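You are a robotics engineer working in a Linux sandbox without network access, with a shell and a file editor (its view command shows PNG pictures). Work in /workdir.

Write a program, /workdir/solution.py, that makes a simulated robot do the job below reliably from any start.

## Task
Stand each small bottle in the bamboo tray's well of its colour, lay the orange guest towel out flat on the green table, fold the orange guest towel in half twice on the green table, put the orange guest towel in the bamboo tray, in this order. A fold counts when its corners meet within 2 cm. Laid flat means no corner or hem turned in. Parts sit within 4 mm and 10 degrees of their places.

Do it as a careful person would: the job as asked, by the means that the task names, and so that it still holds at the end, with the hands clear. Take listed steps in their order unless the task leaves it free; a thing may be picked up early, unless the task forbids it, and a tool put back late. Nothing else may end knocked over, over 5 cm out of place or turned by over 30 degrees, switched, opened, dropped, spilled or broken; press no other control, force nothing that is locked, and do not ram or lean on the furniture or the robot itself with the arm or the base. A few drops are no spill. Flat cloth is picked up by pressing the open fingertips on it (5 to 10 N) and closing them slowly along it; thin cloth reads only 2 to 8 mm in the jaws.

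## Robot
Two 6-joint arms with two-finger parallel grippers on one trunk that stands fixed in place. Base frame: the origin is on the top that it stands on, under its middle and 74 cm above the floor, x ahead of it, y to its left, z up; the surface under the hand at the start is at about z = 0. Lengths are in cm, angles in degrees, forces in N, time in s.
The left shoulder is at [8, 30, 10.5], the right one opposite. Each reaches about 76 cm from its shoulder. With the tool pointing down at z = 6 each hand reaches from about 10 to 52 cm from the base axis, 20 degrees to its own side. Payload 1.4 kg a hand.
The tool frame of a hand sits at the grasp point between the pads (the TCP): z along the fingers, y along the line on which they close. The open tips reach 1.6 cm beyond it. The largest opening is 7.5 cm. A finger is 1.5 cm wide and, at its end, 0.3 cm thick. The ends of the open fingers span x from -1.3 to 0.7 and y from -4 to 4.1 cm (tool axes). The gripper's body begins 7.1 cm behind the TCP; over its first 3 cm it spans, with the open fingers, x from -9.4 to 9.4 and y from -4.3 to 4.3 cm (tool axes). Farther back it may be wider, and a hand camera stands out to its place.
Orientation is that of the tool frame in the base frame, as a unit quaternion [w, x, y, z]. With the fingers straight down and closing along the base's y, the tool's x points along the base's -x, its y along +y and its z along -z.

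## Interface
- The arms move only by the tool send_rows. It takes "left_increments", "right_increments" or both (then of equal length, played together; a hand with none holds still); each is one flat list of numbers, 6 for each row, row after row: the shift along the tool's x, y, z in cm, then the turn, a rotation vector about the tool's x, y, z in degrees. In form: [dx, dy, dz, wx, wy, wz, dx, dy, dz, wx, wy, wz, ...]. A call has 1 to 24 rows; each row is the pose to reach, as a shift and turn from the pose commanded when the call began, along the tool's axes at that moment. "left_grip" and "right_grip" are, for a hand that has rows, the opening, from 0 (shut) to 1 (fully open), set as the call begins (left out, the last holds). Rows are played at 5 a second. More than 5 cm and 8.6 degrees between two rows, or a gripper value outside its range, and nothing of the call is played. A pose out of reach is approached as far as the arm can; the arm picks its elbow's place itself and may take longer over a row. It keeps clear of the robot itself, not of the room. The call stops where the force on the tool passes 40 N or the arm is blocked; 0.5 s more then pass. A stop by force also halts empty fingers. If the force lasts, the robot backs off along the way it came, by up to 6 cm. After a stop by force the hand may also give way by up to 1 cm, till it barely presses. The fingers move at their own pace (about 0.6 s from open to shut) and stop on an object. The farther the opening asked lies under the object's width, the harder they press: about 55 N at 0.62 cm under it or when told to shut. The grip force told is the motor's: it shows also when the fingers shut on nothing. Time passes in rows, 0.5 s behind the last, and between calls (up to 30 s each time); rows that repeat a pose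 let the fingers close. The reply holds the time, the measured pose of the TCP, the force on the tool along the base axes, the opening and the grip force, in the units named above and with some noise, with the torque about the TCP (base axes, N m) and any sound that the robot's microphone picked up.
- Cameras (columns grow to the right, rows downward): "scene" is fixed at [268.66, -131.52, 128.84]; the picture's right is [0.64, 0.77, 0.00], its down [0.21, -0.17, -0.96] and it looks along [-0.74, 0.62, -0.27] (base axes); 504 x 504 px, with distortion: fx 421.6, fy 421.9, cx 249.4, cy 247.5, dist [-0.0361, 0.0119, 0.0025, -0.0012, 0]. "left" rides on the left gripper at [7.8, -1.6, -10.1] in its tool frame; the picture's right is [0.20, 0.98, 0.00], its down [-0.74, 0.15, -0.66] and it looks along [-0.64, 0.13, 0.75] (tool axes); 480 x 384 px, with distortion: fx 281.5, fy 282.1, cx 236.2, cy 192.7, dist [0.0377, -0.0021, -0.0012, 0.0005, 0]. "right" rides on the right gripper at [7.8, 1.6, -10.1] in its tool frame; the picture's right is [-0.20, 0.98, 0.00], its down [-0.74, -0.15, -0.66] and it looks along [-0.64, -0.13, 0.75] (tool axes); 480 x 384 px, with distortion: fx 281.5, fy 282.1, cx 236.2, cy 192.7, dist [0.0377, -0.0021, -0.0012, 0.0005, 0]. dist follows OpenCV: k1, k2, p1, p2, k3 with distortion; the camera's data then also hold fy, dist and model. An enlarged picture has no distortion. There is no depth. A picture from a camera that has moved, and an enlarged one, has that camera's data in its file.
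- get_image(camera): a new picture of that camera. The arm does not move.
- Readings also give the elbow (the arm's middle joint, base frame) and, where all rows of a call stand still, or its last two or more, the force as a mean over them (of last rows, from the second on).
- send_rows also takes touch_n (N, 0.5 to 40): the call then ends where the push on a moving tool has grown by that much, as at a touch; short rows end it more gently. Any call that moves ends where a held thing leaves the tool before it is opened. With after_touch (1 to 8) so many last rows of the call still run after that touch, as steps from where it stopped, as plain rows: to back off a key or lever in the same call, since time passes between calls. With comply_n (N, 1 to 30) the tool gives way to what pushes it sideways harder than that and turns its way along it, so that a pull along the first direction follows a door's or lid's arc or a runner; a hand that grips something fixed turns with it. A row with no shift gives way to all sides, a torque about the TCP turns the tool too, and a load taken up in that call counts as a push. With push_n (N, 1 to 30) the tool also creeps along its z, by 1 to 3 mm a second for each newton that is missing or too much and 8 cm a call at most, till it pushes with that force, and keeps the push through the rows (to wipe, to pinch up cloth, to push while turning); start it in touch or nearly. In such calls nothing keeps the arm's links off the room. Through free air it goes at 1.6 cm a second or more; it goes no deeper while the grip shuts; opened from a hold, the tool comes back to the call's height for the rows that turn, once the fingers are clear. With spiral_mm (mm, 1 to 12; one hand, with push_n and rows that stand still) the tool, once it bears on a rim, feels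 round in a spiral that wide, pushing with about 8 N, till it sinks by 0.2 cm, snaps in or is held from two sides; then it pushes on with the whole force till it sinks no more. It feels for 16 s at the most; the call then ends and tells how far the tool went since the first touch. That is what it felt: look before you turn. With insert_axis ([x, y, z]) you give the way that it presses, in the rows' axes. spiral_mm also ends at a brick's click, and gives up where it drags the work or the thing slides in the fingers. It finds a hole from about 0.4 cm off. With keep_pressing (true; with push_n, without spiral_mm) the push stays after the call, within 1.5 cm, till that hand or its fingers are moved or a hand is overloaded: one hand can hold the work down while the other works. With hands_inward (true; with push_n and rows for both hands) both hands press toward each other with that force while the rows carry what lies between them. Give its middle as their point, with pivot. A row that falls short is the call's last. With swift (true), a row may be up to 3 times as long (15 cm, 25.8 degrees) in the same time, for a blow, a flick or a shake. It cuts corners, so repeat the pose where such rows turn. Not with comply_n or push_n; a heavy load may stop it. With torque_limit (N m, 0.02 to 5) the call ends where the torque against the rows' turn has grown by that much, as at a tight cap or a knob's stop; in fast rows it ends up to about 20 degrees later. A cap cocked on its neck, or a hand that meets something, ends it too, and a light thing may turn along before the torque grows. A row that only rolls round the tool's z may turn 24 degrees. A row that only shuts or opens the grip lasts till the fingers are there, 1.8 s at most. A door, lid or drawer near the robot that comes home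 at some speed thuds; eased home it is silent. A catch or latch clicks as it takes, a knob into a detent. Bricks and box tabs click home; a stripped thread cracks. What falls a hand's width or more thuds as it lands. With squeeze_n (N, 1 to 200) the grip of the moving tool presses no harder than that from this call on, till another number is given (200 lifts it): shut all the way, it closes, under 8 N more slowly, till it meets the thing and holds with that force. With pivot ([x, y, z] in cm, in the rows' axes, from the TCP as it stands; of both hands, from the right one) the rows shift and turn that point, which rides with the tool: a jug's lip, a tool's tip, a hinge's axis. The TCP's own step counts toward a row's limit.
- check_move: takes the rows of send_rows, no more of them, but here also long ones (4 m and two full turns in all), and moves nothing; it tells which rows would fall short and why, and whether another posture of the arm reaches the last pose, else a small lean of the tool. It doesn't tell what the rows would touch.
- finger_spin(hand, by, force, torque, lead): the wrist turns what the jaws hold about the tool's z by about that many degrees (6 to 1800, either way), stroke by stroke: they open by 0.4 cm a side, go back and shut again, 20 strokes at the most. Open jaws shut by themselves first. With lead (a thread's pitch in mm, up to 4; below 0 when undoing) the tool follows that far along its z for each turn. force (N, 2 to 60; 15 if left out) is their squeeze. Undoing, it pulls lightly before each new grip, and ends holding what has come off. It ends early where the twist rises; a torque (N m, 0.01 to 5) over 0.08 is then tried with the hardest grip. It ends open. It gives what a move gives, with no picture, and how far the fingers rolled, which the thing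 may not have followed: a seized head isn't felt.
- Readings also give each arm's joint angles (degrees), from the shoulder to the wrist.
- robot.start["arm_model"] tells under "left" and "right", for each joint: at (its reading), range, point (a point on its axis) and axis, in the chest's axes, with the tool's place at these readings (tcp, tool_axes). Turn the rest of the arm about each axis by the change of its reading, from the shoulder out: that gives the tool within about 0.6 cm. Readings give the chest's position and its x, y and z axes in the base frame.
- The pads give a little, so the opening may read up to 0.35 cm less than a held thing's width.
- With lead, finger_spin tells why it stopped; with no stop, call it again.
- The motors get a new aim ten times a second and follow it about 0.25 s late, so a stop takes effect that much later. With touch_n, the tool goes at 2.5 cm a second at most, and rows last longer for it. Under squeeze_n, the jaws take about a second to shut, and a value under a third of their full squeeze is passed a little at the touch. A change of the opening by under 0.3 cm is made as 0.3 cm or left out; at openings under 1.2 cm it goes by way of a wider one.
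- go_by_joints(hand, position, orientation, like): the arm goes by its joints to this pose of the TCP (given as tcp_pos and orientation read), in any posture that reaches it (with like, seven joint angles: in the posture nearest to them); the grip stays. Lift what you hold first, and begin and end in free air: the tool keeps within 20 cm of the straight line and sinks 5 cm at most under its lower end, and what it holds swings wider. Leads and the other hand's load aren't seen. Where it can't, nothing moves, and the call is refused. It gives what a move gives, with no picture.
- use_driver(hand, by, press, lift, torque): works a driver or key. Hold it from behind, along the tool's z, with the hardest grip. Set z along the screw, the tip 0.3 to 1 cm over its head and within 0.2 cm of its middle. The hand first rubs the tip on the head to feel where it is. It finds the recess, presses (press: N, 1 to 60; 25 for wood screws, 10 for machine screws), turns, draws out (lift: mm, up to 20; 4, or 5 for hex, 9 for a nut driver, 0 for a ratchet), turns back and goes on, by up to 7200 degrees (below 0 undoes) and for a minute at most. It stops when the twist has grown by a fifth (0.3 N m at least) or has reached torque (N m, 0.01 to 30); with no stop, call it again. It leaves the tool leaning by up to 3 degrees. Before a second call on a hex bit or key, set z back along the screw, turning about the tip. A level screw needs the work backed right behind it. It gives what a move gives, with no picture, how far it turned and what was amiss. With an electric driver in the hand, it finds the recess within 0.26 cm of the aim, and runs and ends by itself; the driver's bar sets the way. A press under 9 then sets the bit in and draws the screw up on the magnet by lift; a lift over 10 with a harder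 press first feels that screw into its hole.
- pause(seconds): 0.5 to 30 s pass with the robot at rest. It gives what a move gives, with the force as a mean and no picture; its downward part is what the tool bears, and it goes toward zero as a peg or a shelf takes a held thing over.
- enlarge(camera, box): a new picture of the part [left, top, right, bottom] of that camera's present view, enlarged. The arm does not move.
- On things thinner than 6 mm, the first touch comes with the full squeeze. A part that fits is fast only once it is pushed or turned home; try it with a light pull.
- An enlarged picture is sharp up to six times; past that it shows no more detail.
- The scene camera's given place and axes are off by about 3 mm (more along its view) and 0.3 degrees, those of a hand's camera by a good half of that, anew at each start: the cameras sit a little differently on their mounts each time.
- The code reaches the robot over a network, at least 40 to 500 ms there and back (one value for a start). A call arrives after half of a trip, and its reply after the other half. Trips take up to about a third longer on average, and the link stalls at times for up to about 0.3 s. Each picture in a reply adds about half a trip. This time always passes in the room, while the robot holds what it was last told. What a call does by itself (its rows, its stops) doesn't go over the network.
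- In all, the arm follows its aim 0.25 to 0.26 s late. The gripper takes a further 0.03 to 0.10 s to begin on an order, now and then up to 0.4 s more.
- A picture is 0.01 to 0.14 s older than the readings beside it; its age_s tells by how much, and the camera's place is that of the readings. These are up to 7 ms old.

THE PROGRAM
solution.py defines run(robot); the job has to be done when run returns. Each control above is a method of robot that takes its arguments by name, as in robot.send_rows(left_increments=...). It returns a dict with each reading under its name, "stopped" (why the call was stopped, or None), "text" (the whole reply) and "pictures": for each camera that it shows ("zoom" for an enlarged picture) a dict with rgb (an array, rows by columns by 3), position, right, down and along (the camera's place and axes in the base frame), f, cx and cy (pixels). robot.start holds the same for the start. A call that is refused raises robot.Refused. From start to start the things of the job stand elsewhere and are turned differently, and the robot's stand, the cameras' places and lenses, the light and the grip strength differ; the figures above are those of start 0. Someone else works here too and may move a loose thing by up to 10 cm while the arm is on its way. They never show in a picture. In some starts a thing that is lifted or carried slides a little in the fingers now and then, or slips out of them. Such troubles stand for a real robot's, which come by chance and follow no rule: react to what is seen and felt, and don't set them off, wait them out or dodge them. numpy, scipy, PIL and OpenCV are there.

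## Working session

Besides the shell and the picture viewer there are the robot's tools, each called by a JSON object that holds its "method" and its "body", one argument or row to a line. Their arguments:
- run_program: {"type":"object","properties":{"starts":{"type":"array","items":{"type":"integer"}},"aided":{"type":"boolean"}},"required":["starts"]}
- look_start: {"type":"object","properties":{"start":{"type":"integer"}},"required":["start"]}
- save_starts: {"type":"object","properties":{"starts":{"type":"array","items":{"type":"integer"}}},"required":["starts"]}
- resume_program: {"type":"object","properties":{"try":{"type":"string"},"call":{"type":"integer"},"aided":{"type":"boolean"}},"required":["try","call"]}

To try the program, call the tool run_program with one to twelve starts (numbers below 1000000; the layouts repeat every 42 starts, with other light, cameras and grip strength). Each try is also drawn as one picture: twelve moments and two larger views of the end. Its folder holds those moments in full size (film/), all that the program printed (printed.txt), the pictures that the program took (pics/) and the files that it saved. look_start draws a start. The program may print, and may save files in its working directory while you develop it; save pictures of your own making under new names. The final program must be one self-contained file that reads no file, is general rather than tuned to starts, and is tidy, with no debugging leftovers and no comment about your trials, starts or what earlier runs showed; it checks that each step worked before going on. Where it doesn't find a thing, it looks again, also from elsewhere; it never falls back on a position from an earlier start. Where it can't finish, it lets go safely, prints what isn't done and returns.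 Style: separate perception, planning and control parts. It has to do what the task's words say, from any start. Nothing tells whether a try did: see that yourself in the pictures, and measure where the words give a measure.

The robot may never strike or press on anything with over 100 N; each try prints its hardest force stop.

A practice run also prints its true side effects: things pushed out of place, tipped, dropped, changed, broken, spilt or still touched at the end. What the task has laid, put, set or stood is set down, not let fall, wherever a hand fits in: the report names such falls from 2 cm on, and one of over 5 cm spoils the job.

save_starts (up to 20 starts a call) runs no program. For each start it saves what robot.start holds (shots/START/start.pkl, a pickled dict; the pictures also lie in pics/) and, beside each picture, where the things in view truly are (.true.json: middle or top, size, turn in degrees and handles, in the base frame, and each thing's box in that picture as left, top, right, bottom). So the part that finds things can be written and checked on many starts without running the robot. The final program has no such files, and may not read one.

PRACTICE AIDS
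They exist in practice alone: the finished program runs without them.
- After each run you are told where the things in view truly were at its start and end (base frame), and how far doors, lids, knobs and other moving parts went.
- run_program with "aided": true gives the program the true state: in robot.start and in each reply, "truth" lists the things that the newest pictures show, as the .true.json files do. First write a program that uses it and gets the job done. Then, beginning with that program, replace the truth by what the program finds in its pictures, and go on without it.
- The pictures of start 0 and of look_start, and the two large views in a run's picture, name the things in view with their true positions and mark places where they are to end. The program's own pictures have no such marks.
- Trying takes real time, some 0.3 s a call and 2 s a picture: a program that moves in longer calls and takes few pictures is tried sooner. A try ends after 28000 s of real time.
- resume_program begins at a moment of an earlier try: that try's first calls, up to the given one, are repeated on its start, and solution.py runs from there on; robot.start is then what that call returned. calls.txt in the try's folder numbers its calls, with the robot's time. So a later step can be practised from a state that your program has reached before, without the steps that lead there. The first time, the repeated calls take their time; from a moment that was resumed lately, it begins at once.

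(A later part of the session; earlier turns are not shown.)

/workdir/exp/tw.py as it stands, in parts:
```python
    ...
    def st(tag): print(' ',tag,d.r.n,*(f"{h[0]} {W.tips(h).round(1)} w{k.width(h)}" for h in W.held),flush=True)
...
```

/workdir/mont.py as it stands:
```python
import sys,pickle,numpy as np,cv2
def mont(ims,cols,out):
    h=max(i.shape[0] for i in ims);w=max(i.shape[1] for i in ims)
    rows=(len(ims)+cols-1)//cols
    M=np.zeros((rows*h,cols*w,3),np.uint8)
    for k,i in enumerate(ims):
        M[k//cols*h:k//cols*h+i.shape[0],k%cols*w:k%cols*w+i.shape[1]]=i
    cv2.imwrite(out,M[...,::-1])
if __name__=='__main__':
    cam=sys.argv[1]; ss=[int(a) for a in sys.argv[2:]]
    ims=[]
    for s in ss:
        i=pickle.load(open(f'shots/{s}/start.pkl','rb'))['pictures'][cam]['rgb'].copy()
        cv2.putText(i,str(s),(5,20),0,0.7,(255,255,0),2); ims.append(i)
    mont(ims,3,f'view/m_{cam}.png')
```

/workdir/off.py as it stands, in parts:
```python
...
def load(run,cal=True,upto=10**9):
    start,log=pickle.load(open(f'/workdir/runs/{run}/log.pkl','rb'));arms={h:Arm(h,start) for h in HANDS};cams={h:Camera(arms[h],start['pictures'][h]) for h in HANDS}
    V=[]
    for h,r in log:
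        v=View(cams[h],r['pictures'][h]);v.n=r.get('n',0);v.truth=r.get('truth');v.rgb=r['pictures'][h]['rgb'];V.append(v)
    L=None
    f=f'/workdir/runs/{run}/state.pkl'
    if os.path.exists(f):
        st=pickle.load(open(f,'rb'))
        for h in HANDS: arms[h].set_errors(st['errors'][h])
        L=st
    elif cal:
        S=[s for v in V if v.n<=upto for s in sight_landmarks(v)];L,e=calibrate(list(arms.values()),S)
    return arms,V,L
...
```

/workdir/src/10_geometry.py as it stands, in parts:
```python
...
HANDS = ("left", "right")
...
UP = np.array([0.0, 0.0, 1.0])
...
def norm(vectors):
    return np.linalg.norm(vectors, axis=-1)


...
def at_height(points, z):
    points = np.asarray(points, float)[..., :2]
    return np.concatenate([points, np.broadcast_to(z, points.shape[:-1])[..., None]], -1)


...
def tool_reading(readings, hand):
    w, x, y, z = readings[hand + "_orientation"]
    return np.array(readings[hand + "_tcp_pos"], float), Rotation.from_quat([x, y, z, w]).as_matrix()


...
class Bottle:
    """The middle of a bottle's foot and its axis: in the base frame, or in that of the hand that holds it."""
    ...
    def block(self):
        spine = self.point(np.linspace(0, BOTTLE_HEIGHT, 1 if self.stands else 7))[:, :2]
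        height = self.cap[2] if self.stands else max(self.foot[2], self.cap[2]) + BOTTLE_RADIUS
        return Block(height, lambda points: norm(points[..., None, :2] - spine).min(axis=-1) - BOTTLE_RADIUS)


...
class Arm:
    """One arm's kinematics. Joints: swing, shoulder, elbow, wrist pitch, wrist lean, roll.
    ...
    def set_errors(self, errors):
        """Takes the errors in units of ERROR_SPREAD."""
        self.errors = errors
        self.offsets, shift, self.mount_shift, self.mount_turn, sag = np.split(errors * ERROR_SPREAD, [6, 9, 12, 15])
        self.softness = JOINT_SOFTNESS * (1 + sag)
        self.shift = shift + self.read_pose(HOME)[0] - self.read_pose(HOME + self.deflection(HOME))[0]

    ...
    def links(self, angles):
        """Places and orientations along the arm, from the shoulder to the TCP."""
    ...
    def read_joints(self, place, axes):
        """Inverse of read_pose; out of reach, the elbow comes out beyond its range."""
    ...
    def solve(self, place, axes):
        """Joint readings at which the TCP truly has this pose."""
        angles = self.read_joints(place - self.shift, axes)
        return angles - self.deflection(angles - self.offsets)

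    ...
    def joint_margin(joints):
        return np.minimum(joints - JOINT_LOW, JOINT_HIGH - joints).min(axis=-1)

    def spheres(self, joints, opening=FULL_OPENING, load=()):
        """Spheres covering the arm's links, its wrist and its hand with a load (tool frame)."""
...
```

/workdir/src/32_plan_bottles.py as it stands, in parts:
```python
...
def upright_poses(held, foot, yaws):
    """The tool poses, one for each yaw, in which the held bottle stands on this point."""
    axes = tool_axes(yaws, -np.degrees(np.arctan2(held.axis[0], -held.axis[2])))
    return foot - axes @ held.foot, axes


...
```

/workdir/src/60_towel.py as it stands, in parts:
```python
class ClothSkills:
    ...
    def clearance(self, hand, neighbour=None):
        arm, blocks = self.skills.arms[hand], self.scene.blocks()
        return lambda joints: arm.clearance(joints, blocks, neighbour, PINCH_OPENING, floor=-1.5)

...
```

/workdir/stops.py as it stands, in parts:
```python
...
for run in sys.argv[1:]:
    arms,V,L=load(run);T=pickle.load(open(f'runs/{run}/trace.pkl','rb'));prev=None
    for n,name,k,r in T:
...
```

```bash
cd /workdir; sed -n '228,234p;321,331p' runs/054_start54/calls.txt | cut -c1-400; python3 - <<'E'
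import pickle,numpy as np
tr=pickle.load(open('runs/054_start54/trace.pkl','rb'))
for n,name,k,r in tr:
    if n in (232,325,329,1536): print(n,{a:b for a,b in r.items() if 'right' not in a})
E
sed -n 1,348p src/10_geometry.py
```

```text
228 421.5 s send_rows
229 422.6 s send_rows
230 423.8 s send_rows
231 425.0 s send_rows
232 439.4 s send_rows
233 440.8 s send_rows
234 442.2 s send_rows
321 572.3 s send_rows
322 572.3 s get_image
323 573.8 s send_rows
324 575.0 s send_rows
325 587.5 s send_rows
326 588.7 s send_rows
327 589.9 s send_rows
328 591.0 s send_rows
329 603.6 s send_rows
330 604.8 s send_rows
331 607.4 s send_rows
232 {'stopped': 'stopped in row 12 (left hand): it sank and bears again, or is held from two sides; the commanded pose is now the measured one', 'clock': 439.4, 'left_tcp_pos': [15.73, 32.72, 6.29], 'left_orientation': [0.028, -0.512, 0.857, 0.054], 'left_wrist_force': [0.3, 0.7, 1.2], 'left_mean force': [0.22, -0.35, 5.45], 'left_ft_torque': [-0.03, -0.01, 0.0], 'left_width': 2.65, 'left_grip_force': 54.5, 'left_joint angles': [-20.9, -33.7, 0.0, 141.6, 70.0, 96.7, 40.6], 'left_elbow': [-5.8, 25.5, 32.51], "left joints allow a turn about the tool's z of": [30.0, 0.0], 'the left tool went since the first touch': [0.05, -0.61, -1.5], 'chest position': [-0.02, -0.01, 10.5], 'chest axes': [[1.0, 0.0, 0.0], [0.0, 1.0, 0.0], [0.0, 0.0, 1.0]], 'stopped in row 12 (left hand)': 'it sank and bears again, or is held from two sides; the commanded pose is now the measured one'}
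325 {'stopped': None, 'clock': 587.5, 'left_tcp_pos': [15.33, 28.92, 8.06], 'left_orientation': [-0.003, 0.412, 0.911, 0.01], 'left_wrist_force': [-0.7, -1.0, -0.3], 'left_mean force': [0.23, -0.3, 0.23], 'left_ft_torque': [-0.01, 0.02, 0.01], 'left_width': 2.65, 'left_grip_force': 54.9, 'left_joint angles': [21.2, -32.3, 0.0, 137.9, 74.7, 91.2, -27.5], 'left_elbow': [-5.29, 34.4, 32.82], 'left hand out of reach, approached as far as the arm can': "row 6, 7, 8, 9, 10, 11, 12 (row 6: the arm would meet the robot's body; short by 0.0 cm and 0.0 degrees)", "left joints allow a turn about the tool's z of": [10.0, 0.0], 'chest position': [-0.02, -0.01, 10.5], 'chest axes': [[1.0, 0.0, 0.0], [0.0, 1.0, 0.0], [0.0, 0.0, 1.0]]}
329 {'stopped': None, 'clock': 603.6, 'left_tcp_pos': [15.34, 28.92, 7.95], 'left_orientation': [0.0, 0.412, 0.911, 0.011], 'left_wrist_force': [0.4, -0.8, -0.5], 'left_mean force': [0.58, -0.21, 0.19], 'left_ft_torque': [0.0, 0.03, 0.0], 'left_width': 2.65, 'left_grip_force': 54.9, 'left_joint angles': [21.2, -32.7, 0.0, 138.2, 74.3, 91.2, -27.4], 'left_elbow': [-5.39, 34.41, 32.7], 'left hand out of reach, approached as far as the arm can': "row 7, 8, 9, 10, 11, 12 (row 7: the arm would meet the robot's body; short by 0.0 cm and 0.0 degrees)", "left joints allow a turn about the tool's z of": [10.0, 0.0], 'chest position': [-0.02, -0.01, 10.5], 'chest axes': [[1.0, 0.0, 0.0], [0.0, 1.0, 0.0], [0.0, 0.0, 1.0]]}
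1536 {'stopped': None, 'clock': 2803.1, 'left_tcp_pos': [15.61, 28.85, 7.94], 'left_orientation': [-0.001, 0.413, 0.911, 0.007], 'left_wrist_force': [-0.2, -0.3, -0.7], 'left_mean force': [0.07, -0.31, 0.14], 'left_ft_torque': [0.01, 0.03, 0.0], 'left_width': 2.62, 'left_grip_force': 55.0, 'left_joint angles': [20.6, -31.8, 0.0, 137.8, 74.0, 90.8, -28.3], 'left_elbow': [-5.2, 34.21, 32.88], 'left hand out of reach, approached as far as the arm can': "row 12 (row 12: the arm would meet the robot's body; short by 0.0 cm and 0.0 degrees)", "left joints allow a turn about the tool's z of": [50.0, 0.0], 'chest position': [-0.02, -0.01, 10.5], 'chest axes': [[1.0, 0.0, 0.0], [0.0, 1.0, 0.0], [0.0, 0.0, 1.0]]}
"""Stands the bottles in their wells, spreads the towel, folds it twice and puts it in the tray.

Lengths are in cm, angles in degrees, forces in N. The parts are: geometry, perception,
planning, control and the job itself.
"""
import contextlib
import itertools
from dataclasses import dataclass
from typing import Callable

import cv2
import numpy as np
from scipy import ndimage
from scipy.interpolate import BPoly
from scipy.linalg import block_diag
from scipy.optimize import least_squares
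from scipy.sparse import csr_matrix
from scipy.sparse.csgraph import dijkstra
from scipy.spatial.transform import Rotation
from scipy.stats import theilslopes

HANDS = ("left", "right")
SIDE = {"left": 1, "right": -1}
OTHER = {"left": "right", "right": "left"}
UP = np.array([0.0, 0.0, 1.0])

BOTTLE_RADIUS, BOTTLE_HEIGHT, CAP_RADIUS = 1.4, 7.8, 1.1
LABEL_FOOT, LABEL_TOP = 2.6, 4.45
GREY_TRAY_FLOOR = 0.4
TRAY_LENGTH, TRAY_WIDTH, TRAY_TOP, TRAY_FLOOR = 33.6, 21.0, 2.6, 0.6
WELL_RADIUS, RING_RADIUS, WELL_PITCH, WELL_ROW_OFFSET = 1.52, 2.0, 4.1, 14.0
BED_OFFSET, BED_SIZE = 2.7, (27.0, 19.8)
TOWEL_WIDTH, TOWEL_LENGTH, TOWEL_THICKNESS = 27.6, 43.5, 0.6


class Setback(Exception):
    """A step did not work out; the caller may look again and retry."""


# ======================================================================================
# Geometry: rotations, the arms' kinematics and clearances
# ======================================================================================

FINGERS_DOWN = np.diag([-1.0, 1.0, -1.0])
JOINT_LOW = np.array([-148.0, -88.0, 35.0, -88.0, -88.0, -118.0])
JOINT_HIGH = np.array([148.0, 118.0, 175.0, 88.0, 88.0, 118.0])
HOME = np.array([0.0, 24.9, 72.7, 82.3, 0.0, 0.0])
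JOINT_SOFTNESS = np.array([0.0, 0.07, 0.06, 0.2, 0.3, 0.0])
ERROR_SPREAD = np.array([0.7, 0.6, 0.6, 3, 2, 4] + [0.12] * 3 + [0.2] * 3 + [0.2] * 3 + [0.4])
SHOULDER_OFFSET, UPPER_ARM, WRIST_DROP = 2.0, 26.4, 7.4
FOREARM = np.array([24.5, 0.0, 6.0])
WRIST_TO_TCP = np.array([-4.4, 0.0, -16.62])
TIP_REACH, FULL_OPENING = 1.6, 7.5


def turn(axis, degrees):
    """Rotation matrices about the x, y or z axis (0, 1, 2) for any array of angles."""
    angle = np.radians(degrees)
    i, j = (axis + 1) % 3, (axis + 2) % 3
    matrix = np.zeros(np.shape(angle) + (3, 3))
    matrix[..., axis, axis] = 1
    matrix[..., i, i] = matrix[..., j, j] = np.cos(angle)
    matrix[..., j, i] = np.sin(angle)
    matrix[..., i, j] = -np.sin(angle)
    return matrix


def to_rotvec(matrix):
    return Rotation.from_matrix(matrix).as_rotvec(degrees=True)


def from_rotvec(degrees):
    return Rotation.from_rotvec(np.reshape(degrees, (-1, 3)), degrees=True).as_matrix().reshape(np.shape(degrees) + (3,))


def norm(vectors):
    return np.linalg.norm(vectors, axis=-1)


def unit(vectors):
    return vectors / np.maximum(norm(vectors), 1e-9)[..., None]


def heading(vector):
    return np.degrees(np.arctan2(vector[..., 1], vector[..., 0]))


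def direction(degrees):
    return np.stack([np.cos(np.radians(degrees)), np.sin(np.radians(degrees))], -1)


def across(vector):
    """The plane vector turned a quarter turn to the left."""
    return np.stack([-vector[..., 1], vector[..., 0]], -1)


def wrap(degrees):
    return (degrees + 180) % 360 - 180


def at_height(points, z):
    points = np.asarray(points, float)[..., :2]
    return np.concatenate([points, np.broadcast_to(z, points.shape[:-1])[..., None]], -1)


def resampled(path, count):
    marks = np.linspace(0, len(path) - 1, count)
    return np.column_stack([np.interp(marks, np.arange(len(path)), values) for values in np.transpose(path)])


def evenly_spaced(line, count):
    lengths = np.concatenate([[0], np.cumsum(norm(np.diff(line, axis=0)) + 1e-9)])
    return np.column_stack([np.interp(np.linspace(0, lengths[-1], count), lengths, values) for values in line.T])


def tool_axes(yaw, lean=0.0):
    """Tool orientation with level jaws; the camera looks, and the fingers lean, toward yaw."""
    return turn(2, yaw) @ turn(1, -np.asarray(lean, float)) @ FINGERS_DOWN


def tool_reading(readings, hand):
    w, x, y, z = readings[hand + "_orientation"]
    return np.array(readings[hand + "_tcp_pos"], float), Rotation.from_quat([x, y, z, w]).as_matrix()


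def picture_axes(picture):
    left, _, right = np.linalg.svd(np.column_stack([picture["right"], picture["down"], picture["along"]]))
    return left @ right


@dataclass
class Site:
    """A place on the table with a heading."""
    centre: np.ndarray
    yaw: float

    def point(self, ahead, left, z=0.0):
        along = direction(self.yaw)
        return at_height(self.centre + np.multiply.outer(ahead, along) + np.multiply.outer(left, across(along)), z)

    def local(self, points):
        along = direction(self.yaw)
        return (points[..., :2] - self.centre) @ np.column_stack([along, across(along)])

    def box_distance(self, points, size):
        """The level distance of points from a rectangle of this size that lies here; negative inside."""
        beyond = np.abs(self.local(points)) - np.divide(size, 2)
        return norm(np.maximum(beyond, 0)) + np.minimum(beyond.max(axis=-1), 0)


@dataclass
class Block:
    """An upright obstacle on the table, given by its height and the level distance from it."""
    height: float
    side_distance: Callable

    def distance(self, points):
        beside, above = self.side_distance(points), points[..., 2] - self.height
        return np.hypot(np.maximum(beside, 0), np.maximum(above, 0)) + np.minimum(np.maximum(beside, above), 0)

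    def without(self, other, margin):
        """This block, less what lies within a margin of another."""
        return Block(self.height, lambda points: np.maximum(self.side_distance(points), margin - other.side_distance(points)))


@dataclass
class Bottle:
    """The middle of a bottle's foot and its axis: in the base frame, or in that of the hand that holds it."""
    foot: np.ndarray
    axis: np.ndarray

    def point(self, height):
        return self.foot + np.multiply.outer(height, self.axis)

    @property
    def cap(self):
        return self.point(BOTTLE_HEIGHT)

    @property
    def stands(self):
        return self.axis[2] > 0.95

    def block(self):
        spine = self.point(np.linspace(0, BOTTLE_HEIGHT, 1 if self.stands else 7))[:, :2]
        height = self.cap[2] if self.stands else max(self.foot[2], self.cap[2]) + BOTTLE_RADIUS
        return Block(height, lambda points: norm(points[..., None, :2] - spine).min(axis=-1) - BOTTLE_RADIUS)


def bottle_under(cap):
    return Bottle(cap - BOTTLE_HEIGHT * UP, UP)


MAST = np.array([[0, 0, 1, 7.0]] + [[-0.16 * z, 0, z, 4.0] for z in range(6, 60, 5)] + [[-9, 0, 63, 7.0]])


def sphere_gap(first, second):
    """Least gap between two sets of spheres (x, y, z, radius), for each leading index."""
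    first, second = first[..., :, None, :], second[..., None, :, :]
    return (norm(first[..., :3] - second[..., :3]) - first[..., 3] - second[..., 3]).min(axis=(-2, -1))


class Arm:
    """One arm's kinematics. Joints: swing, shoulder, elbow, wrist pitch, wrist lean, roll.

    The true angles differ from the motors' readings by offsets and by a sag under gravity, which
    the readings make up for in the home posture only, and the camera sits a little off its
    stated place. The calibration estimates these errors.
    """

    def __init__(self, hand, start):
        self.hand = hand
        self.side = SIDE[hand]
        self.base = np.array([6.0, 30.0 * self.side, 10.5])
        self.set_errors(np.zeros(len(ERROR_SPREAD)))
        place, axes = tool_reading(start, hand)
        picture = start["pictures"][hand]
        self.camera_place = (picture["position"] - place) @ axes
        self.camera_axes = axes.T @ picture_axes(picture)

    def set_errors(self, errors):
        """Takes the errors in units of ERROR_SPREAD."""
        self.errors = errors
        self.offsets, shift, self.mount_shift, self.mount_turn, sag = np.split(errors * ERROR_SPREAD, [6, 9, 12, 15])
        self.softness = JOINT_SOFTNESS * (1 + sag)
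        self.shift = shift + self.read_pose(HOME)[0] - self.read_pose(HOME + self.deflection(HOME))[0]

    def deflection(self, joints):
        """True angles less readings."""
        upper, fore, hand = np.moveaxis(np.radians(np.cumsum(joints[..., 1:4], -1) - [0, 90, 180]), -1, 0)
        wrist = -1.5 * np.sin(hand)
        elbow = wrist + 5.3 * np.cos(fore) + 1.5 * np.sin(fore)
        lean = -0.7 * np.sin(np.radians(joints[..., 4])) * np.cos(hand)
        torques = np.stack([0 * hand, elbow + 8.8 * np.sin(upper), elbow, wrist, lean, 0 * hand], -1)
        return self.offsets + self.softness * torques

    def true_links(self, joints):
        return [(place + self.shift, axes) for place, axes in self.links(joints + self.deflection(joints))]

    def links(self, angles):
        """Places and orientations along the arm, from the shoulder to the TCP."""
        angles = np.asarray(angles, float)
        swing = turn(2, angles[..., 0])
        upper = swing @ turn(1, angles[..., 1])
        fore = upper @ turn(1, angles[..., 2] - 90)
        wrist = fore @ turn(1, angles[..., 3] - 90)
        hand = wrist @ turn(0, angles[..., 4]) @ turn(2, angles[..., 5])
        shoulder = self.base + SHOULDER_OFFSET * swing[..., 0]
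        elbow = shoulder + UPPER_ARM * upper[..., 2]
        pitch = elbow + fore @ FOREARM
        centre = pitch - WRIST_DROP * wrist[..., 2]
        return [(shoulder, upper), (elbow, fore), (centre, wrist), (centre + hand @ WRIST_TO_TCP, hand @ FINGERS_DOWN)]

    def read_pose(self, joints):
        """The TCP's pose as the robot reckons it."""
        return self.links(joints)[-1]

    def pose(self, joints):
        """The TCP's true pose at these joint readings."""
        return self.true_links(joints)[-1]

    def camera(self, joints):
        place, axes = self.pose(joints)
        return (place + axes @ (self.camera_place + self.mount_shift),
                axes @ from_rotvec(self.mount_turn) @ self.camera_axes)

    def picture_joints(self, picture):
        axes = picture_axes(picture) @ self.camera_axes.T
        return self.read_joints(picture["position"] - axes @ self.camera_place, axes)

    def read_joints(self, place, axes):
        """Inverse of read_pose; out of reach, the elbow comes out beyond its range."""
        hand = axes @ FINGERS_DOWN
        centre = place - hand @ WRIST_TO_TCP - self.base
        swing = heading(centre)
        local = turn(2, -swing) @ hand
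        pitch = np.arctan2(local[..., 0, 2], local[..., 2, 2])
        lean = -np.arcsin(np.clip(local[..., 1, 2], -1, 1))
        roll = np.arctan2(local[..., 1, 0], local[..., 1, 1])
        out = norm(centre[..., :2]) - SHOULDER_OFFSET + WRIST_DROP * np.sin(pitch)
        up = centre[..., 2] + WRIST_DROP * np.cos(pitch)
        fore = norm(FOREARM)
        cosine = (out ** 2 + up ** 2 - UPPER_ARM ** 2 - fore ** 2) / (2 * UPPER_ARM * fore)
        bend = np.arccos(np.clip(cosine, -1, 1))
        shoulder = np.arctan2(out, up) - np.arctan2(fore * np.sin(bend), UPPER_ARM + fore * np.cos(bend))
        elbow = bend + np.arctan2(FOREARM[2], FOREARM[0]) - np.maximum(cosine - 1, 0)
        rest = np.stack([shoulder, elbow, pitch + np.pi - shoulder - elbow, lean, roll], -1)
        return np.concatenate([swing[..., None], np.degrees(rest)], -1)

    def solve(self, place, axes):
        """Joint readings at which the TCP truly has this pose."""
        angles = self.read_joints(place - self.shift, axes)
        return angles - self.deflection(angles - self.offsets)

    def reach(self, place, axes):
        """Like solve, but the fingers lean away from the shoulder as far as the joints need."""
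        place = np.asarray(place, float)
        outward = turn(2, heading(place - self.base))
        leans = turn(1, -np.arange(0.0, 120.0)).reshape((-1,) + (1,) * (place.ndim - 1) + (3, 3))
        joints = self.solve(place, outward @ leans @ np.swapaxes(outward, -1, -2) @ axes)
        least = np.minimum(self.joint_margin(joints), 2).argmax(axis=0)
        return np.take_along_axis(joints, least[None, ..., None], 0)[0]

    @staticmethod
    def joint_margin(joints):
        return np.minimum(joints - JOINT_LOW, JOINT_HIGH - joints).min(axis=-1)

    def spheres(self, joints, opening=FULL_OPENING, load=()):
        """Spheres covering the arm's links, its wrist and its hand with a load (tool frame)."""
        shoulder, elbow, wrist, tool = self.true_links(joints)
        jaw = opening / 2
        fingers = [[x, sign * (jaw + y), z, radius] for sign in (-1, 1) for x, y, z, radius in (
            (-0.2, 0.1, 1.0, 0.6), (-0.6, 0.4, -0.8, 1.0), (-1.4, 0.7, -3.2, 1.8),
            (-4.6, 0.3, -4.6, 1.6), (-8.0, 0.0, -5.4, 1.5))]
        body = [[-4.4, 0, -9.0, 4.8], [-4.4, 0, -13.0, 3.3], [3.0, -self.side, -11.0, 1.0], [*self.camera_place, 2.2]]

        def carried(frame, local):
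            local = np.array(local, float)
            centres = frame[0][..., None, :] + local[:, :3] @ np.swapaxes(frame[1], -1, -2)
            return at_radius(centres, local[:, 3])

        post = carried(shoulder, [[0, 0, z, radius] for z, radius in ((0, 4.9), (5, 3.5), (10, 3.5), (15, 3.5), (20, 4.2), (28.5, 7.6))])
        foot = np.array([[0, 0, 4.0, 5.4], [0, 6.5, 1, 5.9], [0, -6.5, 1, 5.9]]) + [*self.base[:2], 0, 0]
        foot = np.broadcast_to(foot, post.shape[:-2] + foot.shape)
        fore = carried(elbow, [[x, 0, 5.6, radius] for x, radius in ((0, 3.5), (6, 5.2), (12, 3.6), (18.5, 3.6), (24.3, 4.6))])
        motors = carried(wrist, [[0, 0, 2.5, 3.8], [6.5, 0, 0, 3.7]])
        return np.concatenate([foot, post, fore], -2), motors, carried(tool, fingers + body + list(load))

    def all_spheres(self, joints, opening=FULL_OPENING):
        return np.concatenate(self.spheres(joints, opening), -2)

    def clearance(self, joints, blocks=(), neighbour=None, opening=FULL_OPENING, load=(), floor=0.0):
        """Least gap to the arm itself, the mast, the other arm's spheres, blocks and a floor."""
        links, motors, hand = self.spheres(joints, opening, load)
        front = np.concatenate([motors, hand], -2)
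        moving = np.concatenate([links[..., 5:, :], front], -2)
        gaps = [sphere_gap(hand, links), sphere_gap(motors, links[..., :9, :]), sphere_gap(moving, MAST),
                (front[..., 2] - front[..., 3]).min(-1) - floor,
                ((self.links(joints)[2][0] - self.base)[..., :2] * direction(joints[..., 0])).sum(-1) - 4]
        if neighbour is not None:
            gaps.append(sphere_gap(moving, neighbour) - 1.0)
        gaps += [(block.distance(front) - front[..., 3]).min(-1) for block in blocks]
        return np.min(gaps, axis=0)


def at_radius(centres, radii):
    return np.concatenate([centres, np.broadcast_to(radii, centres.shape[:-1])[..., None]], -1)
```

```bash
cd /workdir; cat off.py stops.py; cat > t61.py <<'E'
from off import *
import glob
for run in sorted(glob.glob('runs/05[34]_start*')):
    start,log=pickle.load(open(f'{run}/log.pkl','rb'));arms={h:Arm(h,start) for h in HANDS}
    seen=0
    for n,name,k,r in pickle.load(open(f'{run}/trace.pkl','rb')):
        for h in HANDS:
            t=r.get(h+' hand out of reach, approached as far as the arm can')
            if t:
                q=arms[h].read_joints(*tool_reading(r,h));links,motors,hand=arms[h].spheres(q,r[h+'_width'])
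                G=norm(hand[:,None,:3]-links[:,:3])-hand[:,None,3]-links[:,3];i=np.unravel_index(G.argmin(),G.shape)
                seen+=1
                if seen<6: print(run[5:],n,h[0],q.round().astype(int),'gap %.1f'%G.min(),[int(j) for j in i],'all %.1f'%arms[h].clearance(q,floor=-5,opening=r[h+'_width']),t[t.index('('):][:110])
E
python3 t61.py
```

```text
import sys,pickle,time,glob,re,os
_src=''.join(open(f).read() for f in sorted(glob.glob('/workdir/src/[0-9]*.py')))
exec(_src,globals())
np.set_printoptions(precision=2,suppress=True,linewidth=170)
from mont import mont
def load(run,cal=True,upto=10**9):
    start,log=pickle.load(open(f'/workdir/runs/{run}/log.pkl','rb'));arms={h:Arm(h,start) for h in HANDS};cams={h:Camera(arms[h],start['pictures'][h]) for h in HANDS}
    V=[]
    for h,r in log:
        v=View(cams[h],r['pictures'][h]);v.n=r.get('n',0);v.truth=r.get('truth');v.rgb=r['pictures'][h]['rgb'];V.append(v)
    L=None
    f=f'/workdir/runs/{run}/state.pkl'
    if os.path.exists(f):
        st=pickle.load(open(f,'rb'))
        for h in HANDS: arms[h].set_errors(st['errors'][h])
        L=st
    elif cal:
        S=[s for v in V if v.n<=upto for s in sight_landmarks(v)];L,e=calibrate(list(arms.values()),S)
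    return arms,V,L
def u8(v): return (np.clip(v.image,0,1)*255).astype(np.uint8)
"""stops.py RUN: calls whose rows fell short"""
from off import *
for run in sys.argv[1:]:
    arms,V,L=load(run);T=pickle.load(open(f'runs/{run}/trace.pkl','rb'));prev=None
    for n,name,k,r in T:
        if name=='send_rows' and prev:
            for h in HANDS:
                if h+'_increments' in k:
                    p,R=tool_reading(prev,h);inc=np.reshape(k[h+'_increments'],(-1,6))[-1];goal=p+R@inc[:3];q,Q=tool_reading(r,h)
                    if norm(goal-q)>3 and 'push_n' not in k:
                        J={x:arms[x].read_joints(*tool_reading(r,x)) for x in HANDS};S={x:arms[x].all_spheres(J[x],r[x+'_width']) for x in HANDS}
                        gj=arms[h].read_joints(goal,R@from_rotvec(inc[3:]))
                        print(run,n,h,'from',p.round(),'goal',goal.round(),'at',q.round(),'q',J[h].round(),'goalq',gj.round(),'gap',sphere_gap(S['left'],S['right']).round(1),'self',arms[h].clearance(J[h],floor=-2).round(1),'F',r[h+'_wrist_force'],r['stopped'])
        prev=r
053_start0 135 l [ 15 -24 138  65   3  13] gap -0.2 [13, 3] all -0.2 (row 12: the arm would meet the robot's body; short by 0.0 cm and 0.0 degrees)
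053_start0 166 l [-19 -21 137  64   4 -28] gap 1.1 [13, 3] all 1.1 (row 12: the arm would meet the robot's body; short by 0.0 cm and 0.0 degrees)
053_start0 198 l [-24 -13 131  62   3  -8] gap 1.1 [13, 3] all 1.1 (row 12: the arm would meet the robot's body; short by 0.0 cm and 0.0 degrees)
053_start0 364 r [  62   26   84   64    1 -103] gap 2.9 [11, 13] all 2.9 (row 4: the arm would meet the other arm; short by 0.4 cm and 0.0 degrees)
053_start0 365 r [  62   26   84   64    1 -103] gap 2.9 [11, 13] all 2.9 (row 1: the arm would meet the other arm; short by 1.0 cm and 0.0 degrees)
053_start16 375 r [  64   49   57   64    9 -103] gap 2.8 [11, 13] all 2.8 (row 3: the arm would meet the other arm; short by 0.5 cm and 0.0 degrees)
053_start16 376 r [  64   49   57   64    9 -103] gap 2.8 [11, 13] all 2.8 (row 1: the arm would meet the other arm; short by 0.9 cm and 0.0 degrees)
053_start16 377 r [  64   49   57   64    9 -103] gap 2.8 [11, 13] all 2.8 (row 1: the arm would meet the other arm; short by 1.1 cm and 0.0 degrees)
053_start16 460 r [ 65  53  40  68  11 -49] gap 2.8 [11, 13] all 2.8 (row 3: the arm would meet the other arm; short by 0.7 cm and 1.0 degrees)
053_start16 461 r [ 65  53  40  68  11 -49] gap 2.8 [11, 13] all 2.8 (row 1: the arm would meet the other arm; short by 1.2 cm and 2.0 degrees)
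053_start22 553 l [-65  12 111  46   4  14] gap 3.0 [11, 13] all 3.0 (row 1: the arm can't take that pose from this posture; short by 0.0 cm and 5.0 degrees)
053_start22 629 r [  22  -33  149   65    0 -110] gap 0.3 [10, 3] all 0.3 (row 2: the arm would meet the robot's body; short by 0.4 cm and 0.0 degrees)
053_start28 206 l [-27 -15 132  63  -2 -16] gap 0.9 [13, 3] all 0.9 (row 12: the arm would meet the robot's body; short by 0.0 cm and 0.0 degrees)
053_start28 403 r [ 67  27  83  59   6 -76] gap 2.9 [11, 13] all 2.9 (row 3: the arm would meet the other arm; short by 0.7 cm and 0.0 degrees)
053_start28 405 l [-21  49  42  74  -7  18] gap 2.8 [11, 13] all 2.8 (row 1: the arm would meet the other arm; short by 0.4 cm and 0.0 degrees)
053_start32 367 l [-64  67  38  28 -27  66] gap 2.8 [11, 13] all 2.8 (row 5: the arm would meet the other arm; short by 1.9 cm and 2.0 degrees)
053_start32 367 r [ 2 47 43 73  7 32] gap 2.8 [11, 13] all 2.8 (row 5: the arm would meet the other arm; short by 1.2 cm and 0.0 degrees)
053_start32 368 l [-64  67  38  28 -27  66] gap 2.8 [11, 13] all 2.8 (row 1: the arm would meet the other arm; short by 2.3 cm and 4.0 degrees)
053_start32 369 l [-64  67  38  29 -27  66] gap 2.8 [11, 13] all 2.8 (row 1: the arm would meet the other arm; short by 0.7 cm and 1.0 degrees)
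053_start32 436 l [-68  57  40  30 -17  25] gap 3.0 [11, 13] all 3.0 (row 2: the arm would meet the other arm; short by 1.1 cm and 1.0 degrees)
053_start37 487 r [ 69  35  73  46 -10 -61] gap 2.9 [11, 13] all 2.9 (row 4: the arm would meet the other arm; short by 0.5 cm and 0.0 degrees)
053_start37 488 r [ 69  35  73  46 -10 -61] gap 2.9 [11, 13] all 2.9 (row 1: the arm would meet the other arm; short by 0.9 cm and 1.0 degrees)
053_start37 489 r [ 69  35  73  46 -10 -61] gap 2.9 [11, 13] all 2.9 (row 1: the arm would meet the other arm; short by 0.9 cm and 0.0 degrees)
053_start37 911 r [ 63  50  39  75   9 -59] gap 2.8 [11, 13] all 2.8 (row 4: the arm would meet the other arm; short by 0.4 cm and 1.0 degrees)
053_start37 912 r [ 63  50  38  75   9 -59] gap 2.8 [11, 13] all 2.8 (row 2: the arm would meet the other arm; short by 1.0 cm and 1.0 degrees)
053_start39 417 r [ 64  48  52  57  12 -93] gap 2.8 [11, 13] all 2.8 (row 5: the arm would meet the other arm; short by 0.8 cm and 0.0 degrees)
053_start39 418 l [-2 44 45 72 -9  7] gap 2.8 [11, 13] all 2.8 (row 1: the arm would meet the other arm; short by 0.5 cm and 0.0 degrees)
053_start39 418 r [ 64  48  52  57  12 -93] gap 2.8 [11, 13] all 2.8 (row 1: the arm would meet the other arm; short by 1.9 cm and 2.0 degrees)
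053_start39 419 r [ 64  48  52  57  12 -93] gap 2.8 [11, 13] all 2.8 (row 1: the arm would meet the other arm; short by 0.8 cm and 0.0 degrees)
053_start39 496 l [-35 -34 148  62  -6 -57] gap 1.5 [10, 3] all 1.5 (row 2: the arm would meet the robot's body; short by 0.9 cm and 0.0 degrees)
053_start4 465 l [-38 -26 139  64   0 -31] gap 0.2 [13, 3] all 0.2 (row 12: the arm would meet the robot's body; short by 0.0 cm and 0.0 degrees)
053_start4 583 r [  63   26   80   72    2 -104] gap 2.8 [11, 13] all 2.8 (row 4: the arm would meet the other arm; short by 1.3 cm and 0.0 degrees)
053_start4 584 r [  63   26   77   76    2 -104] gap 2.8 [11, 13] all 2.8 (row 2: the arm would meet the other arm; short by 1.5 cm and 0.0 degrees)
053_start4 661 l [-61   4 122  48   0 -38] gap 3.0 [11, 13] all 3.0 (row 1: the arm can't take that pose from this posture; short by 0.0 cm and 3.0 degrees)
053_start4 700 r [ 60 -17 139  57   8  28] gap -0.5 [13, 3] all -0.5 (row 2: the arm would meet the robot's body; short by 0.4 cm and 0.0 degrees)
054_start47 370 l [-15 -24 137  66   1 -29] gap 0.8 [13, 3] all 0.8 (row 12: the arm would meet the robot's body; short by 0.0 cm and 0.0 degrees)
054_start47 404 l [-31 -21 136  63   1 -28] gap 0.9 [13, 3] all 0.9 (row 12: the arm would meet the robot's body; short by 0.0 cm and 0.0 degrees)
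054_start47 501 r [  66   36   77   60    2 -104] gap 2.9 [11, 13] all 2.9 (row 2: the arm would meet the other arm; short by 0.5 cm and 0.0 degrees)
054_start47 502 l [-18  48  51  64  -3  15] gap 2.8 [11, 13] all 2.8 (row 2: the arm would meet the other arm; short by 2.0 cm and 0.0 degrees)
054_start48 530 l [ -24   39   47   83   11 -104] gap 2.7 [11, 13] all 2.7 (row 4: joint 4 at its end (1 is at the shoulder); short by 1.1 cm and 4.0 degrees)
054_start48 642 l [ -27    0  120   55  -13 -111] gap 2.9 [11, 13] all 2.9 (row 5: joint 6 at its end (1 is at the shoulder); short by 1.3 cm and 1.0 degrees)
054_start48 643 l [ -27    0  120   55  -13 -111] gap 2.9 [11, 13] all 2.9 (row 2: joint 6 at its end (1 is at the shoulder); short by 0.8 cm and 1.0 degrees)
054_start48 703 l [-34  53  37  67 -14  68] gap 2.8 [11, 13] all 2.8 (row 3: the arm would meet the other arm; short by 0.8 cm and 1.0 degrees)
054_start51 335 l [-26 -30 141  67   0 -34] gap 0.6 [13, 3] all 0.6 (row 12: the arm would meet the robot's body; short by 0.0 cm and 0.0 degrees)
054_start54 325 l [-21 -32 138  75   1 -27] gap 0.1 [13, 4] all 0.1 (row 6: the arm would meet the robot's body; short by 0.0 cm and 0.0 degrees)
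054_start54 329 l [-21 -33 138  74   1 -27] gap -0.0 [13, 4] all -0.0 (row 7: the arm would meet the robot's body; short by 0.0 cm and 0.0 degrees)
054_start54 398 l [-21 -33 138  74   1 -29] gap 0.1 [13, 4] all 0.1 (row 6: the arm would meet the robot's body; short by 0.0 cm and 0.0 degrees)
054_start54 401 l [-21 -33 138  75   1 -28] gap 0.1 [13, 4] all 0.1 (row 6: the arm would meet the robot's body; short by 0.0 cm and 0.0 degrees)
054_start54 471 l [-21 -33 138  75   1 -28] gap 0.2 [13, 4] all 0.2 (row 5: the arm would meet the robot's body; short by 0.0 cm and 0.0 degrees)
054_start57 407 l [-72  -6 132  47   4 -15] gap 3.0 [11, 13] all 3.0 (row 1: the arm can't take that pose from this posture; short by 0.0 cm and 5.0 degrees)
054_start60 387 l [-22  47  40  74  -4 -19] gap 2.8 [11, 13] all 2.8 (row 3: the arm would meet the other arm; short by 0.6 cm and 0.0 degrees)
054_start60 448 l [-63  -2 127  39   7 -21] gap 3.0 [11, 13] all 3.0 (row 1: the arm can't take that pose from this posture; short by 0.0 cm and 5.0 degrees)
054_start61 206 l [-14 -32 139  71  -1 -32] gap 0.5 [13, 4] all 0.5 (row 12: the arm would meet the robot's body; short by 0.0 cm and 0.0 degrees)
054_start61 207 l [-14 -32 139  71  -1 -32] gap 0.5 [13, 4] all 0.5 (row 1: the arm would meet the robot's body; short by 0.0 cm and 0.0 degrees)
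054_start61 242 l [-36 -29 140  67   0 -34] gap 0.6 [13, 3] all 0.6 (row 12: the arm would meet the robot's body; short by 0.0 cm and 0.0 degrees)
054_start61 275 l [-47 -21 136  63  -1 -29] gap 0.8 [13, 3] all 0.8 (row 12: the arm would meet the robot's body; short by 0.0 cm and 0.0 degrees)
054_start74 219 l [-51 -15 132  62  -1  -5] gap 0.5 [13, 3] all 0.5 (row 12: the arm would meet the robot's body; short by 0.0 cm and 0.0 degrees)
```

```bash
cd /workdir; cat > t62.py <<'E'
from off import *
run='054_start54'
start,log=pickle.load(open(f'runs/{run}/log.pkl','rb'));arms={h:Arm(h,start) for h in HANDS};st=pickle.load(open(f'runs/{run}/state.pkl','rb'))
a=arms['left'];a.set_errors(st['errors']['left'])
held=Bottle(np.array([0,0,5.7]),np.array([0,0,-1.]))
others=[Bottle(at_height(w,.6),UP).block() for c,w in st['wells'].items() if c!='pink']
for y in range(-180,180,10):
    out=[]
    for z in (2.6,.6):
        p,R=upright_poses(held,at_height(st['wells']['pink'],z),np.array([y]))
        q=a.solve(p,R);out+=[q[0].round().astype(int),a.clearance(q,opening=3.6).round(1),a.clearance(q,others,opening=3.6).round(1)]
    if Arm.joint_margin(q)[0]>0: print(y,*out)
E
python3 t62.py
```

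```text
-150 [ -33  -50  143   87    1 -116] [-2.8] [-2.8] [ -33  -51  147   83    1 -116] [-3.8] [-3.8]
-140 [ -35  -48  142   85    1 -103] [-2.4] [-2.4] [ -35  -48  147   81    1 -103] [-3.3] [-3.3]
-130 [-36 -46 142  84   1 -93] [-1.9] [-1.9] [-36 -46 146  80   1 -93] [-2.6] [-2.6]
-120 [-36 -44 141  82   1 -83] [-1.8] [-1.8] [-36 -44 146  78   1 -83] [-1.9] [-1.9]
-110 [-35 -42 141  81   1 -74] [-1.7] [-1.7] [-35 -42 145  76   1 -74] [-1.8] [-1.8]
-100 [-34 -40 140  79   1 -65] [-1.6] [-1.6] [-34 -40 145  75   1 -65] [-1.6] [-1.6]
-90 [-32 -38 139  78   1 -57] [-1.3] [-1.3] [-32 -38 144  74   1 -57] [-1.3] [-1.3]
-80 [-30 -36 139  77   1 -49] [-0.9] [-0.9] [-30 -36 143  72   1 -49] [-1.] [-1.]
-70 [-27 -35 138  76   1 -42] [-0.4] [-0.4] [-27 -35 143  71   1 -42] [-0.5] [-0.5]
-60 [-24 -33 138  75   1 -35] [0.] [0.] [-24 -33 142  71   1 -35] [-0.] [-0.]
-50 [-21 -32 137  75   1 -28] [0.5] [0.5] [-21 -32 142  70   1 -28] [-0.5] [-0.5]
-40 [-18 -32 137  74   1 -21] [-0.6] [-0.6] [-18 -31 141  70   1 -21] [-1.7] [-1.7]
-30 [-15 -31 137  74   1 -14] [-1.3] [-1.3] [-15 -31 141  69   1 -14] [-2.8] [-2.8]
-20 [-12 -31 136  74   1  -7] [-1.6] [-1.6] [-12 -30 141  69   1  -7] [-3.3] [-3.3]
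-10 [ -9 -30 136  74   1   0] [-1.4] [-1.4] [ -9 -30 141  69   1   0] [-2.8] [-2.8]
0 [ -6 -30 136  74   1   7] [-0.7] [-0.7] [ -6 -30 141  69   1   7] [-1.8] [-1.8]
10 [ -2 -31 137  74   1  14] [0.4] [-0.2] [ -2 -30 141  69   1  14] [-0.6] [-0.7]
20 [  1 -31 137  74   1  20] [1.2] [-0.2] [  1 -31 141  69   1  20] [0.8] [-0.7]
30 [  4 -32 137  75   1  27] [0.7] [-0.] [  4 -32 142  70   1  27] [0.7] [-0.7]
40 [  7 -33 138  75   1  34] [0.2] [0.2] [  7 -33 142  70   1  34] [0.2] [-0.7]
50 [ 10 -34 138  76   1  42] [-0.3] [-0.3] [ 10 -34 143  71   1  42] [-0.3] [-0.6]
60 [ 12 -36 139  77   1  49] [-0.7] [-0.7] [ 12 -36 143  72   1  49] [-0.8] [-0.8]
70 [ 15 -37 139  78   1  57] [-1.1] [-1.1] [ 15 -37 144  73   1  57] [-1.2] [-1.2]
80 [ 17 -39 140  79   1  64] [-1.5] [-1.5] [ 17 -39 144  74   1  64] [-1.5] [-1.5]
90 [ 18 -41 140  80   1  73] [-1.7] [-1.7] [ 18 -41 145  76   1  73] [-1.8] [-1.8]
100 [ 20 -43 141  82   1  82] [-1.8] [-1.8] [ 20 -43 146  77   1  82] [-1.9] [-1.9]
110 [ 20 -45 142  83   1  91] [-1.8] [-1.8] [ 20 -45 146  79   1  91] [-2.3] [-2.3]
120 [ 19 -47 142  85   1 102] [-2.3] [-2.3] [ 19 -48 147  81   1 102] [-3.1] [-3.1]
130 [ 18 -49 142  86   1 113] [-2.7] [-2.7] [ 18 -50 147  82   1 113] [-3.7] [-3.7]
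```

```bash
cd /workdir; cat sim.py fake.py t40.py; python3 - <<'E'
import json,glob
j=json.load(open(glob.glob('shots/12/pics/*scene.true.json')[0] if glob.glob('shots/12/pics/*scene.true.json') else glob.glob('shots/12/*scene*.true.json')[0]))
print(json.dumps(j)[:2500])
E
```

```text
"""offline scene from the true layout"""
from fake import *
import lay
def fake_scene(n):
    L=lay.layout(n);cells=MAP_CELLS[...,:2]
    def box(c,w,l,yaw):
        q=np.abs(Site(A(c[:2],float),yaw).local(cells));return (q[...,0]<w/2)&(q[...,1]<l/2)
    top=box(L['table'],69,119,0);b,g=L['bam'],L['grey']
    stuff=box(b['centre'],*b['size'][:2],b['yaw'])|box(g['centre'],*g['size'][:2],g['yaw'])|box((6,30),7,20,0)|box((6,-30),7,20,0)|(norm(cells)<7)
    T=TableMap.__new__(TableMap);T.room=distance_from(~top|stuff);T.inside=distance_from(~top);T.clutter=Block(TRAY_TOP,distance_from(top&stuff))
    al=direction(b['yaw']-90);al*=np.sign(al[0]);tr=Tray.__new__(Tray);tr.along=al;tr.centre=A(b['centre'][:2]);tr.bed=tr.centre+BED_OFFSET*al;tr.block=Block(TRAY_TOP,tr.side_distance);tr.walls=Block(TRAY_TOP, lambda points: np.maximum(tr.side_distance(points), -tr.bed_distance(points)))
    tr.wells={c:at_height(tr.centre-14*al+across(al)*4.1*(i-2),2.6) for i,c in enumerate(COLOURS)}
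    k=Fake();sc=Scene(k);sc.table,sc.tray=T,tr;sc.bottles={c:Bottle(at_height(w,.6),UP) for c,w in tr.wells.items()};sc.mask=top*1+stuff;sc.find_tray=lambda:0
    return k,sc
def canvas(sc,title=''):
    im=np.ascontiguousarray(A([[40,40,40],[150,175,140],[200,140,60]],np.uint8)[sc.mask][::-1,::-1][:,25:-45]);im=cv2.resize(im,None,fx=1.2,fy=1.2)
    cv2.putText(im,title,(2,12),0,.42,(255,255,255),1);return im
def px(P): P=A(P);return np.round(np.stack([(344-25-(P[...,1]+84)*2)*1.2,(149-(P[...,0]+6)*2)*1.2],-1)).astype(np.int32)
def poly(im,P,col,closed=False): cv2.polylines(im,[px(P)],closed,col,1)
def outline(S,size): return S.point(A([1,1,-1,-1])*size[0]/2,A([1,-1,-1,1])*size[1]/2)
"""kinematic stand-in for the robot, to test plans offline"""
from off import *
A=np.array
class Fake(Skills):
    def __init__(s,n=1):
        class R: pass
        r=R();r.start=pickle.load(open(f'/workdir/shots/{n}/start.pkl','rb'));super().__init__(r)
        s.q={h:PARKED+[25*SIDE[h],0,0,0,0,0] for h in HANDS};s.w=dict.fromkeys(HANDS,.4);s.log=[]
    def joints(s,h): return s.q[h]
    def width(s,h): return s.w[h]
    def follow(s,paths,pace=0,grips=None,**o):
        for h,p in paths.items(): s.q[h]=p[-1]
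        s.log.append(paths);return True
    def play(s,rows,grips=None,**o): return s.follow(rows)
class NoScene:
    def blocks(s): return []
def rect(S,a,l,sa,sl):
    return Corner(S.point(a,l)[:2],A([-sa*direction(S.yaw),-sl*across(direction(S.yaw))]),A([30,28.]),0)
def rep(k,W,tag):
    P=k.log[-1];g=min(k.arms[h].clearance(P[h],[],k.arms[OTHER[h]].all_spheres(P[OTHER[h]] if OTHER[h] in P else k.q[OTHER[h]],3.6),3.6,floor=-1.5).min() for h in P)
    print(tag,f'gap {g:.1f}',*(f'{h[0]} m {Arm.joint_margin(P[h]).min():.0f} dq {np.abs(np.diff(P[h],axis=0)).max():.0f} q {P[h][-1].round().astype(int)} ys {yaw_and_slant(k.pose(h)[1]).round().astype(int)}' for h in P))
_pc=plan_carrying
import builtins
def plan_carrying_dbg(arms,starts,tips,yaws,gaps):
    P=_pc(arms,starts,tips,yaws,gaps);G=gaps(P)
    for i in range(0,len(P),2): print(tips[i,:,2].round(),P[i].round().astype(int).tolist(),G[i].round(1))
    return P
def dbg(): _pc.__globals__["plan_carrying"]=plan_carrying_dbg
from sim import *
class FW(TowelWork):
    def shift_seen(s,hand,point,guess=np.zeros(2),reach=2,edges=None): return guess
    def sheet(s): return s.S
    def take(s,grips,exact=True):
        super().take(grips,exact);s.note+=' ['+' '.join('%s%d/%d'%(h[0],*np.round([y[0],norm(y[1:])])) for h in grips for y in [yaw_and_slant(s.skills.pose(h)[1])])
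    def carry(s,ways,*a,**k):
        super().carry(ways,*a,**k)
        for h,p in s.skills.log[-1].items(): poly(s.im,fingertips(*s.skills.arms[h].pose(p)),(0,0,255) if h=='left' else (0,0,0))
    def let_go(s,away):
        s.note+=' >'+'/'.join('%d'%norm(yaw_and_slant(s.skills.pose(h)[1])[1:]) for h in s.held)+']';super().let_go(away)
for n in eval(sys.argv[1]):
    t=time.time();k,sc=fake_scene(n);W=FW(k,sc);S=W.site=plan_site(k.arms.values(),sc.table);W.note=f'{n} {S.centre} {S.yaw}'
    W.S=ideal_sheet(S.centre,S.yaw,SHEET_SIZES[1]);W.im=canvas(sc,W.note);stage=1
    try:
        for i in range(5):
            poly(W.im,outline(W.S,W.S.size),[0,(255,60,0),(255,255,0),(255,255,255)][stage],True)
            [0,W.halve,W.quarter,W.stow][stage]();W.S=W.expected[0];W.note+=f' {W.S.centre.round()} {W.S.yaw:.0f}'
            for h in HANDS: k.q[h]=parked(h)
            k.w=dict.fromkeys(HANDS,.4)
            if stage==3: break
            stage={2:2,4:3}[W.expected[1]]
    except Setback as e: W.note+=f' FAIL{stage} {e}'
    print(W.note,f'{time.time()-t:.0f}s',flush=True);cv2.imwrite(f'view/L{n:02d}.png',W.im[...,::-1])
{"time_s": 0.0, "things": [{"name": "bamboo tray", "centre": [30.0, 35.8, 1.3], "size": [21.0, 33.6, 2.6], "yaw": 85.0, "tilt": 0, "foot_top_z": [0.0, 2.6], "box": [269, 273, 325, 299]}, {"name": "small hand cream bottle", "centre": [38.5, -31.7, 4.3], "size": [2.8, 2.8, 7.8], "yaw": 82.0, "tilt": 0, "foot_top_z": [0.4, 8.2], "box": [363, 343, 370, 359]}, {"name": "small bath foam bottle", "centre": [46.8, -39.1, 4.3], "size": [2.8, 2.8, 7.8], "yaw": 82.0, "tilt": 0, "foot_top_z": [0.4, 8.2], "box": [387, 350, 395, 368]}, {"name": "small shower gel bottle", "centre": [44.7, -32.6, 4.3], "size": [2.8, 2.8, 7.8], "yaw": 82.0, "tilt": 0, "foot_top_z": [0.4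, 8.2], "box": [375, 342, 383, 356]}, {"name": "small sun lotion bottle", "centre": [34.6, -37.3, 4.3], "size": [2.8, 2.8, 7.8], "yaw": 82.0, "tilt": 0, "foot_top_z": [0.4, 8.2], "box": [360, 352, 368, 369]}, {"name": "small pillow mist bottle", "centre": [40.7, -38.2, 4.3], "size": [2.8, 2.8, 7.8], "yaw": 82.0, "tilt": 0, "foot_top_z": [0.4, 8.2], "box": [373, 351, 382, 369]}, {"name": "orange guest towel", "centre": [40.5, -7.4, 2.0], "corners": [[41.4, 4.9, 1.0], [30.3, -14.5, 0.5], [39.6, -21.0, 0.7], [49.2, 0.9, 2.8]], "top_z": 6.8, "own_corners": [[37.7, -16.3, 0.3], [45.3, -4.3, 0.3], [49.2, 0.9, 2.8], [32.4, -15.0, 0.3]], "lies_open": 0.27, "box": [329, 308, 366, 343]}, {"name": "green table", "top": [28.0, -5.0, 0.0], "size": [119.0, 69.0], "yaw": 90.0}, {"name": "bamboo tray", "top": [32.7, 35.5, 0.6], "size": [19.8, 27.0], "yaw": 85.0}, {"name": "small grey tray", "centre": [41.1, -35.2, 0.7], "size": [13.0, 19.0, 1.4], "yaw": 82.0, "tilt": 0, "foot_top_z": [0.0, 1.4], "box": [350, 350, 399, 374]}]}
```

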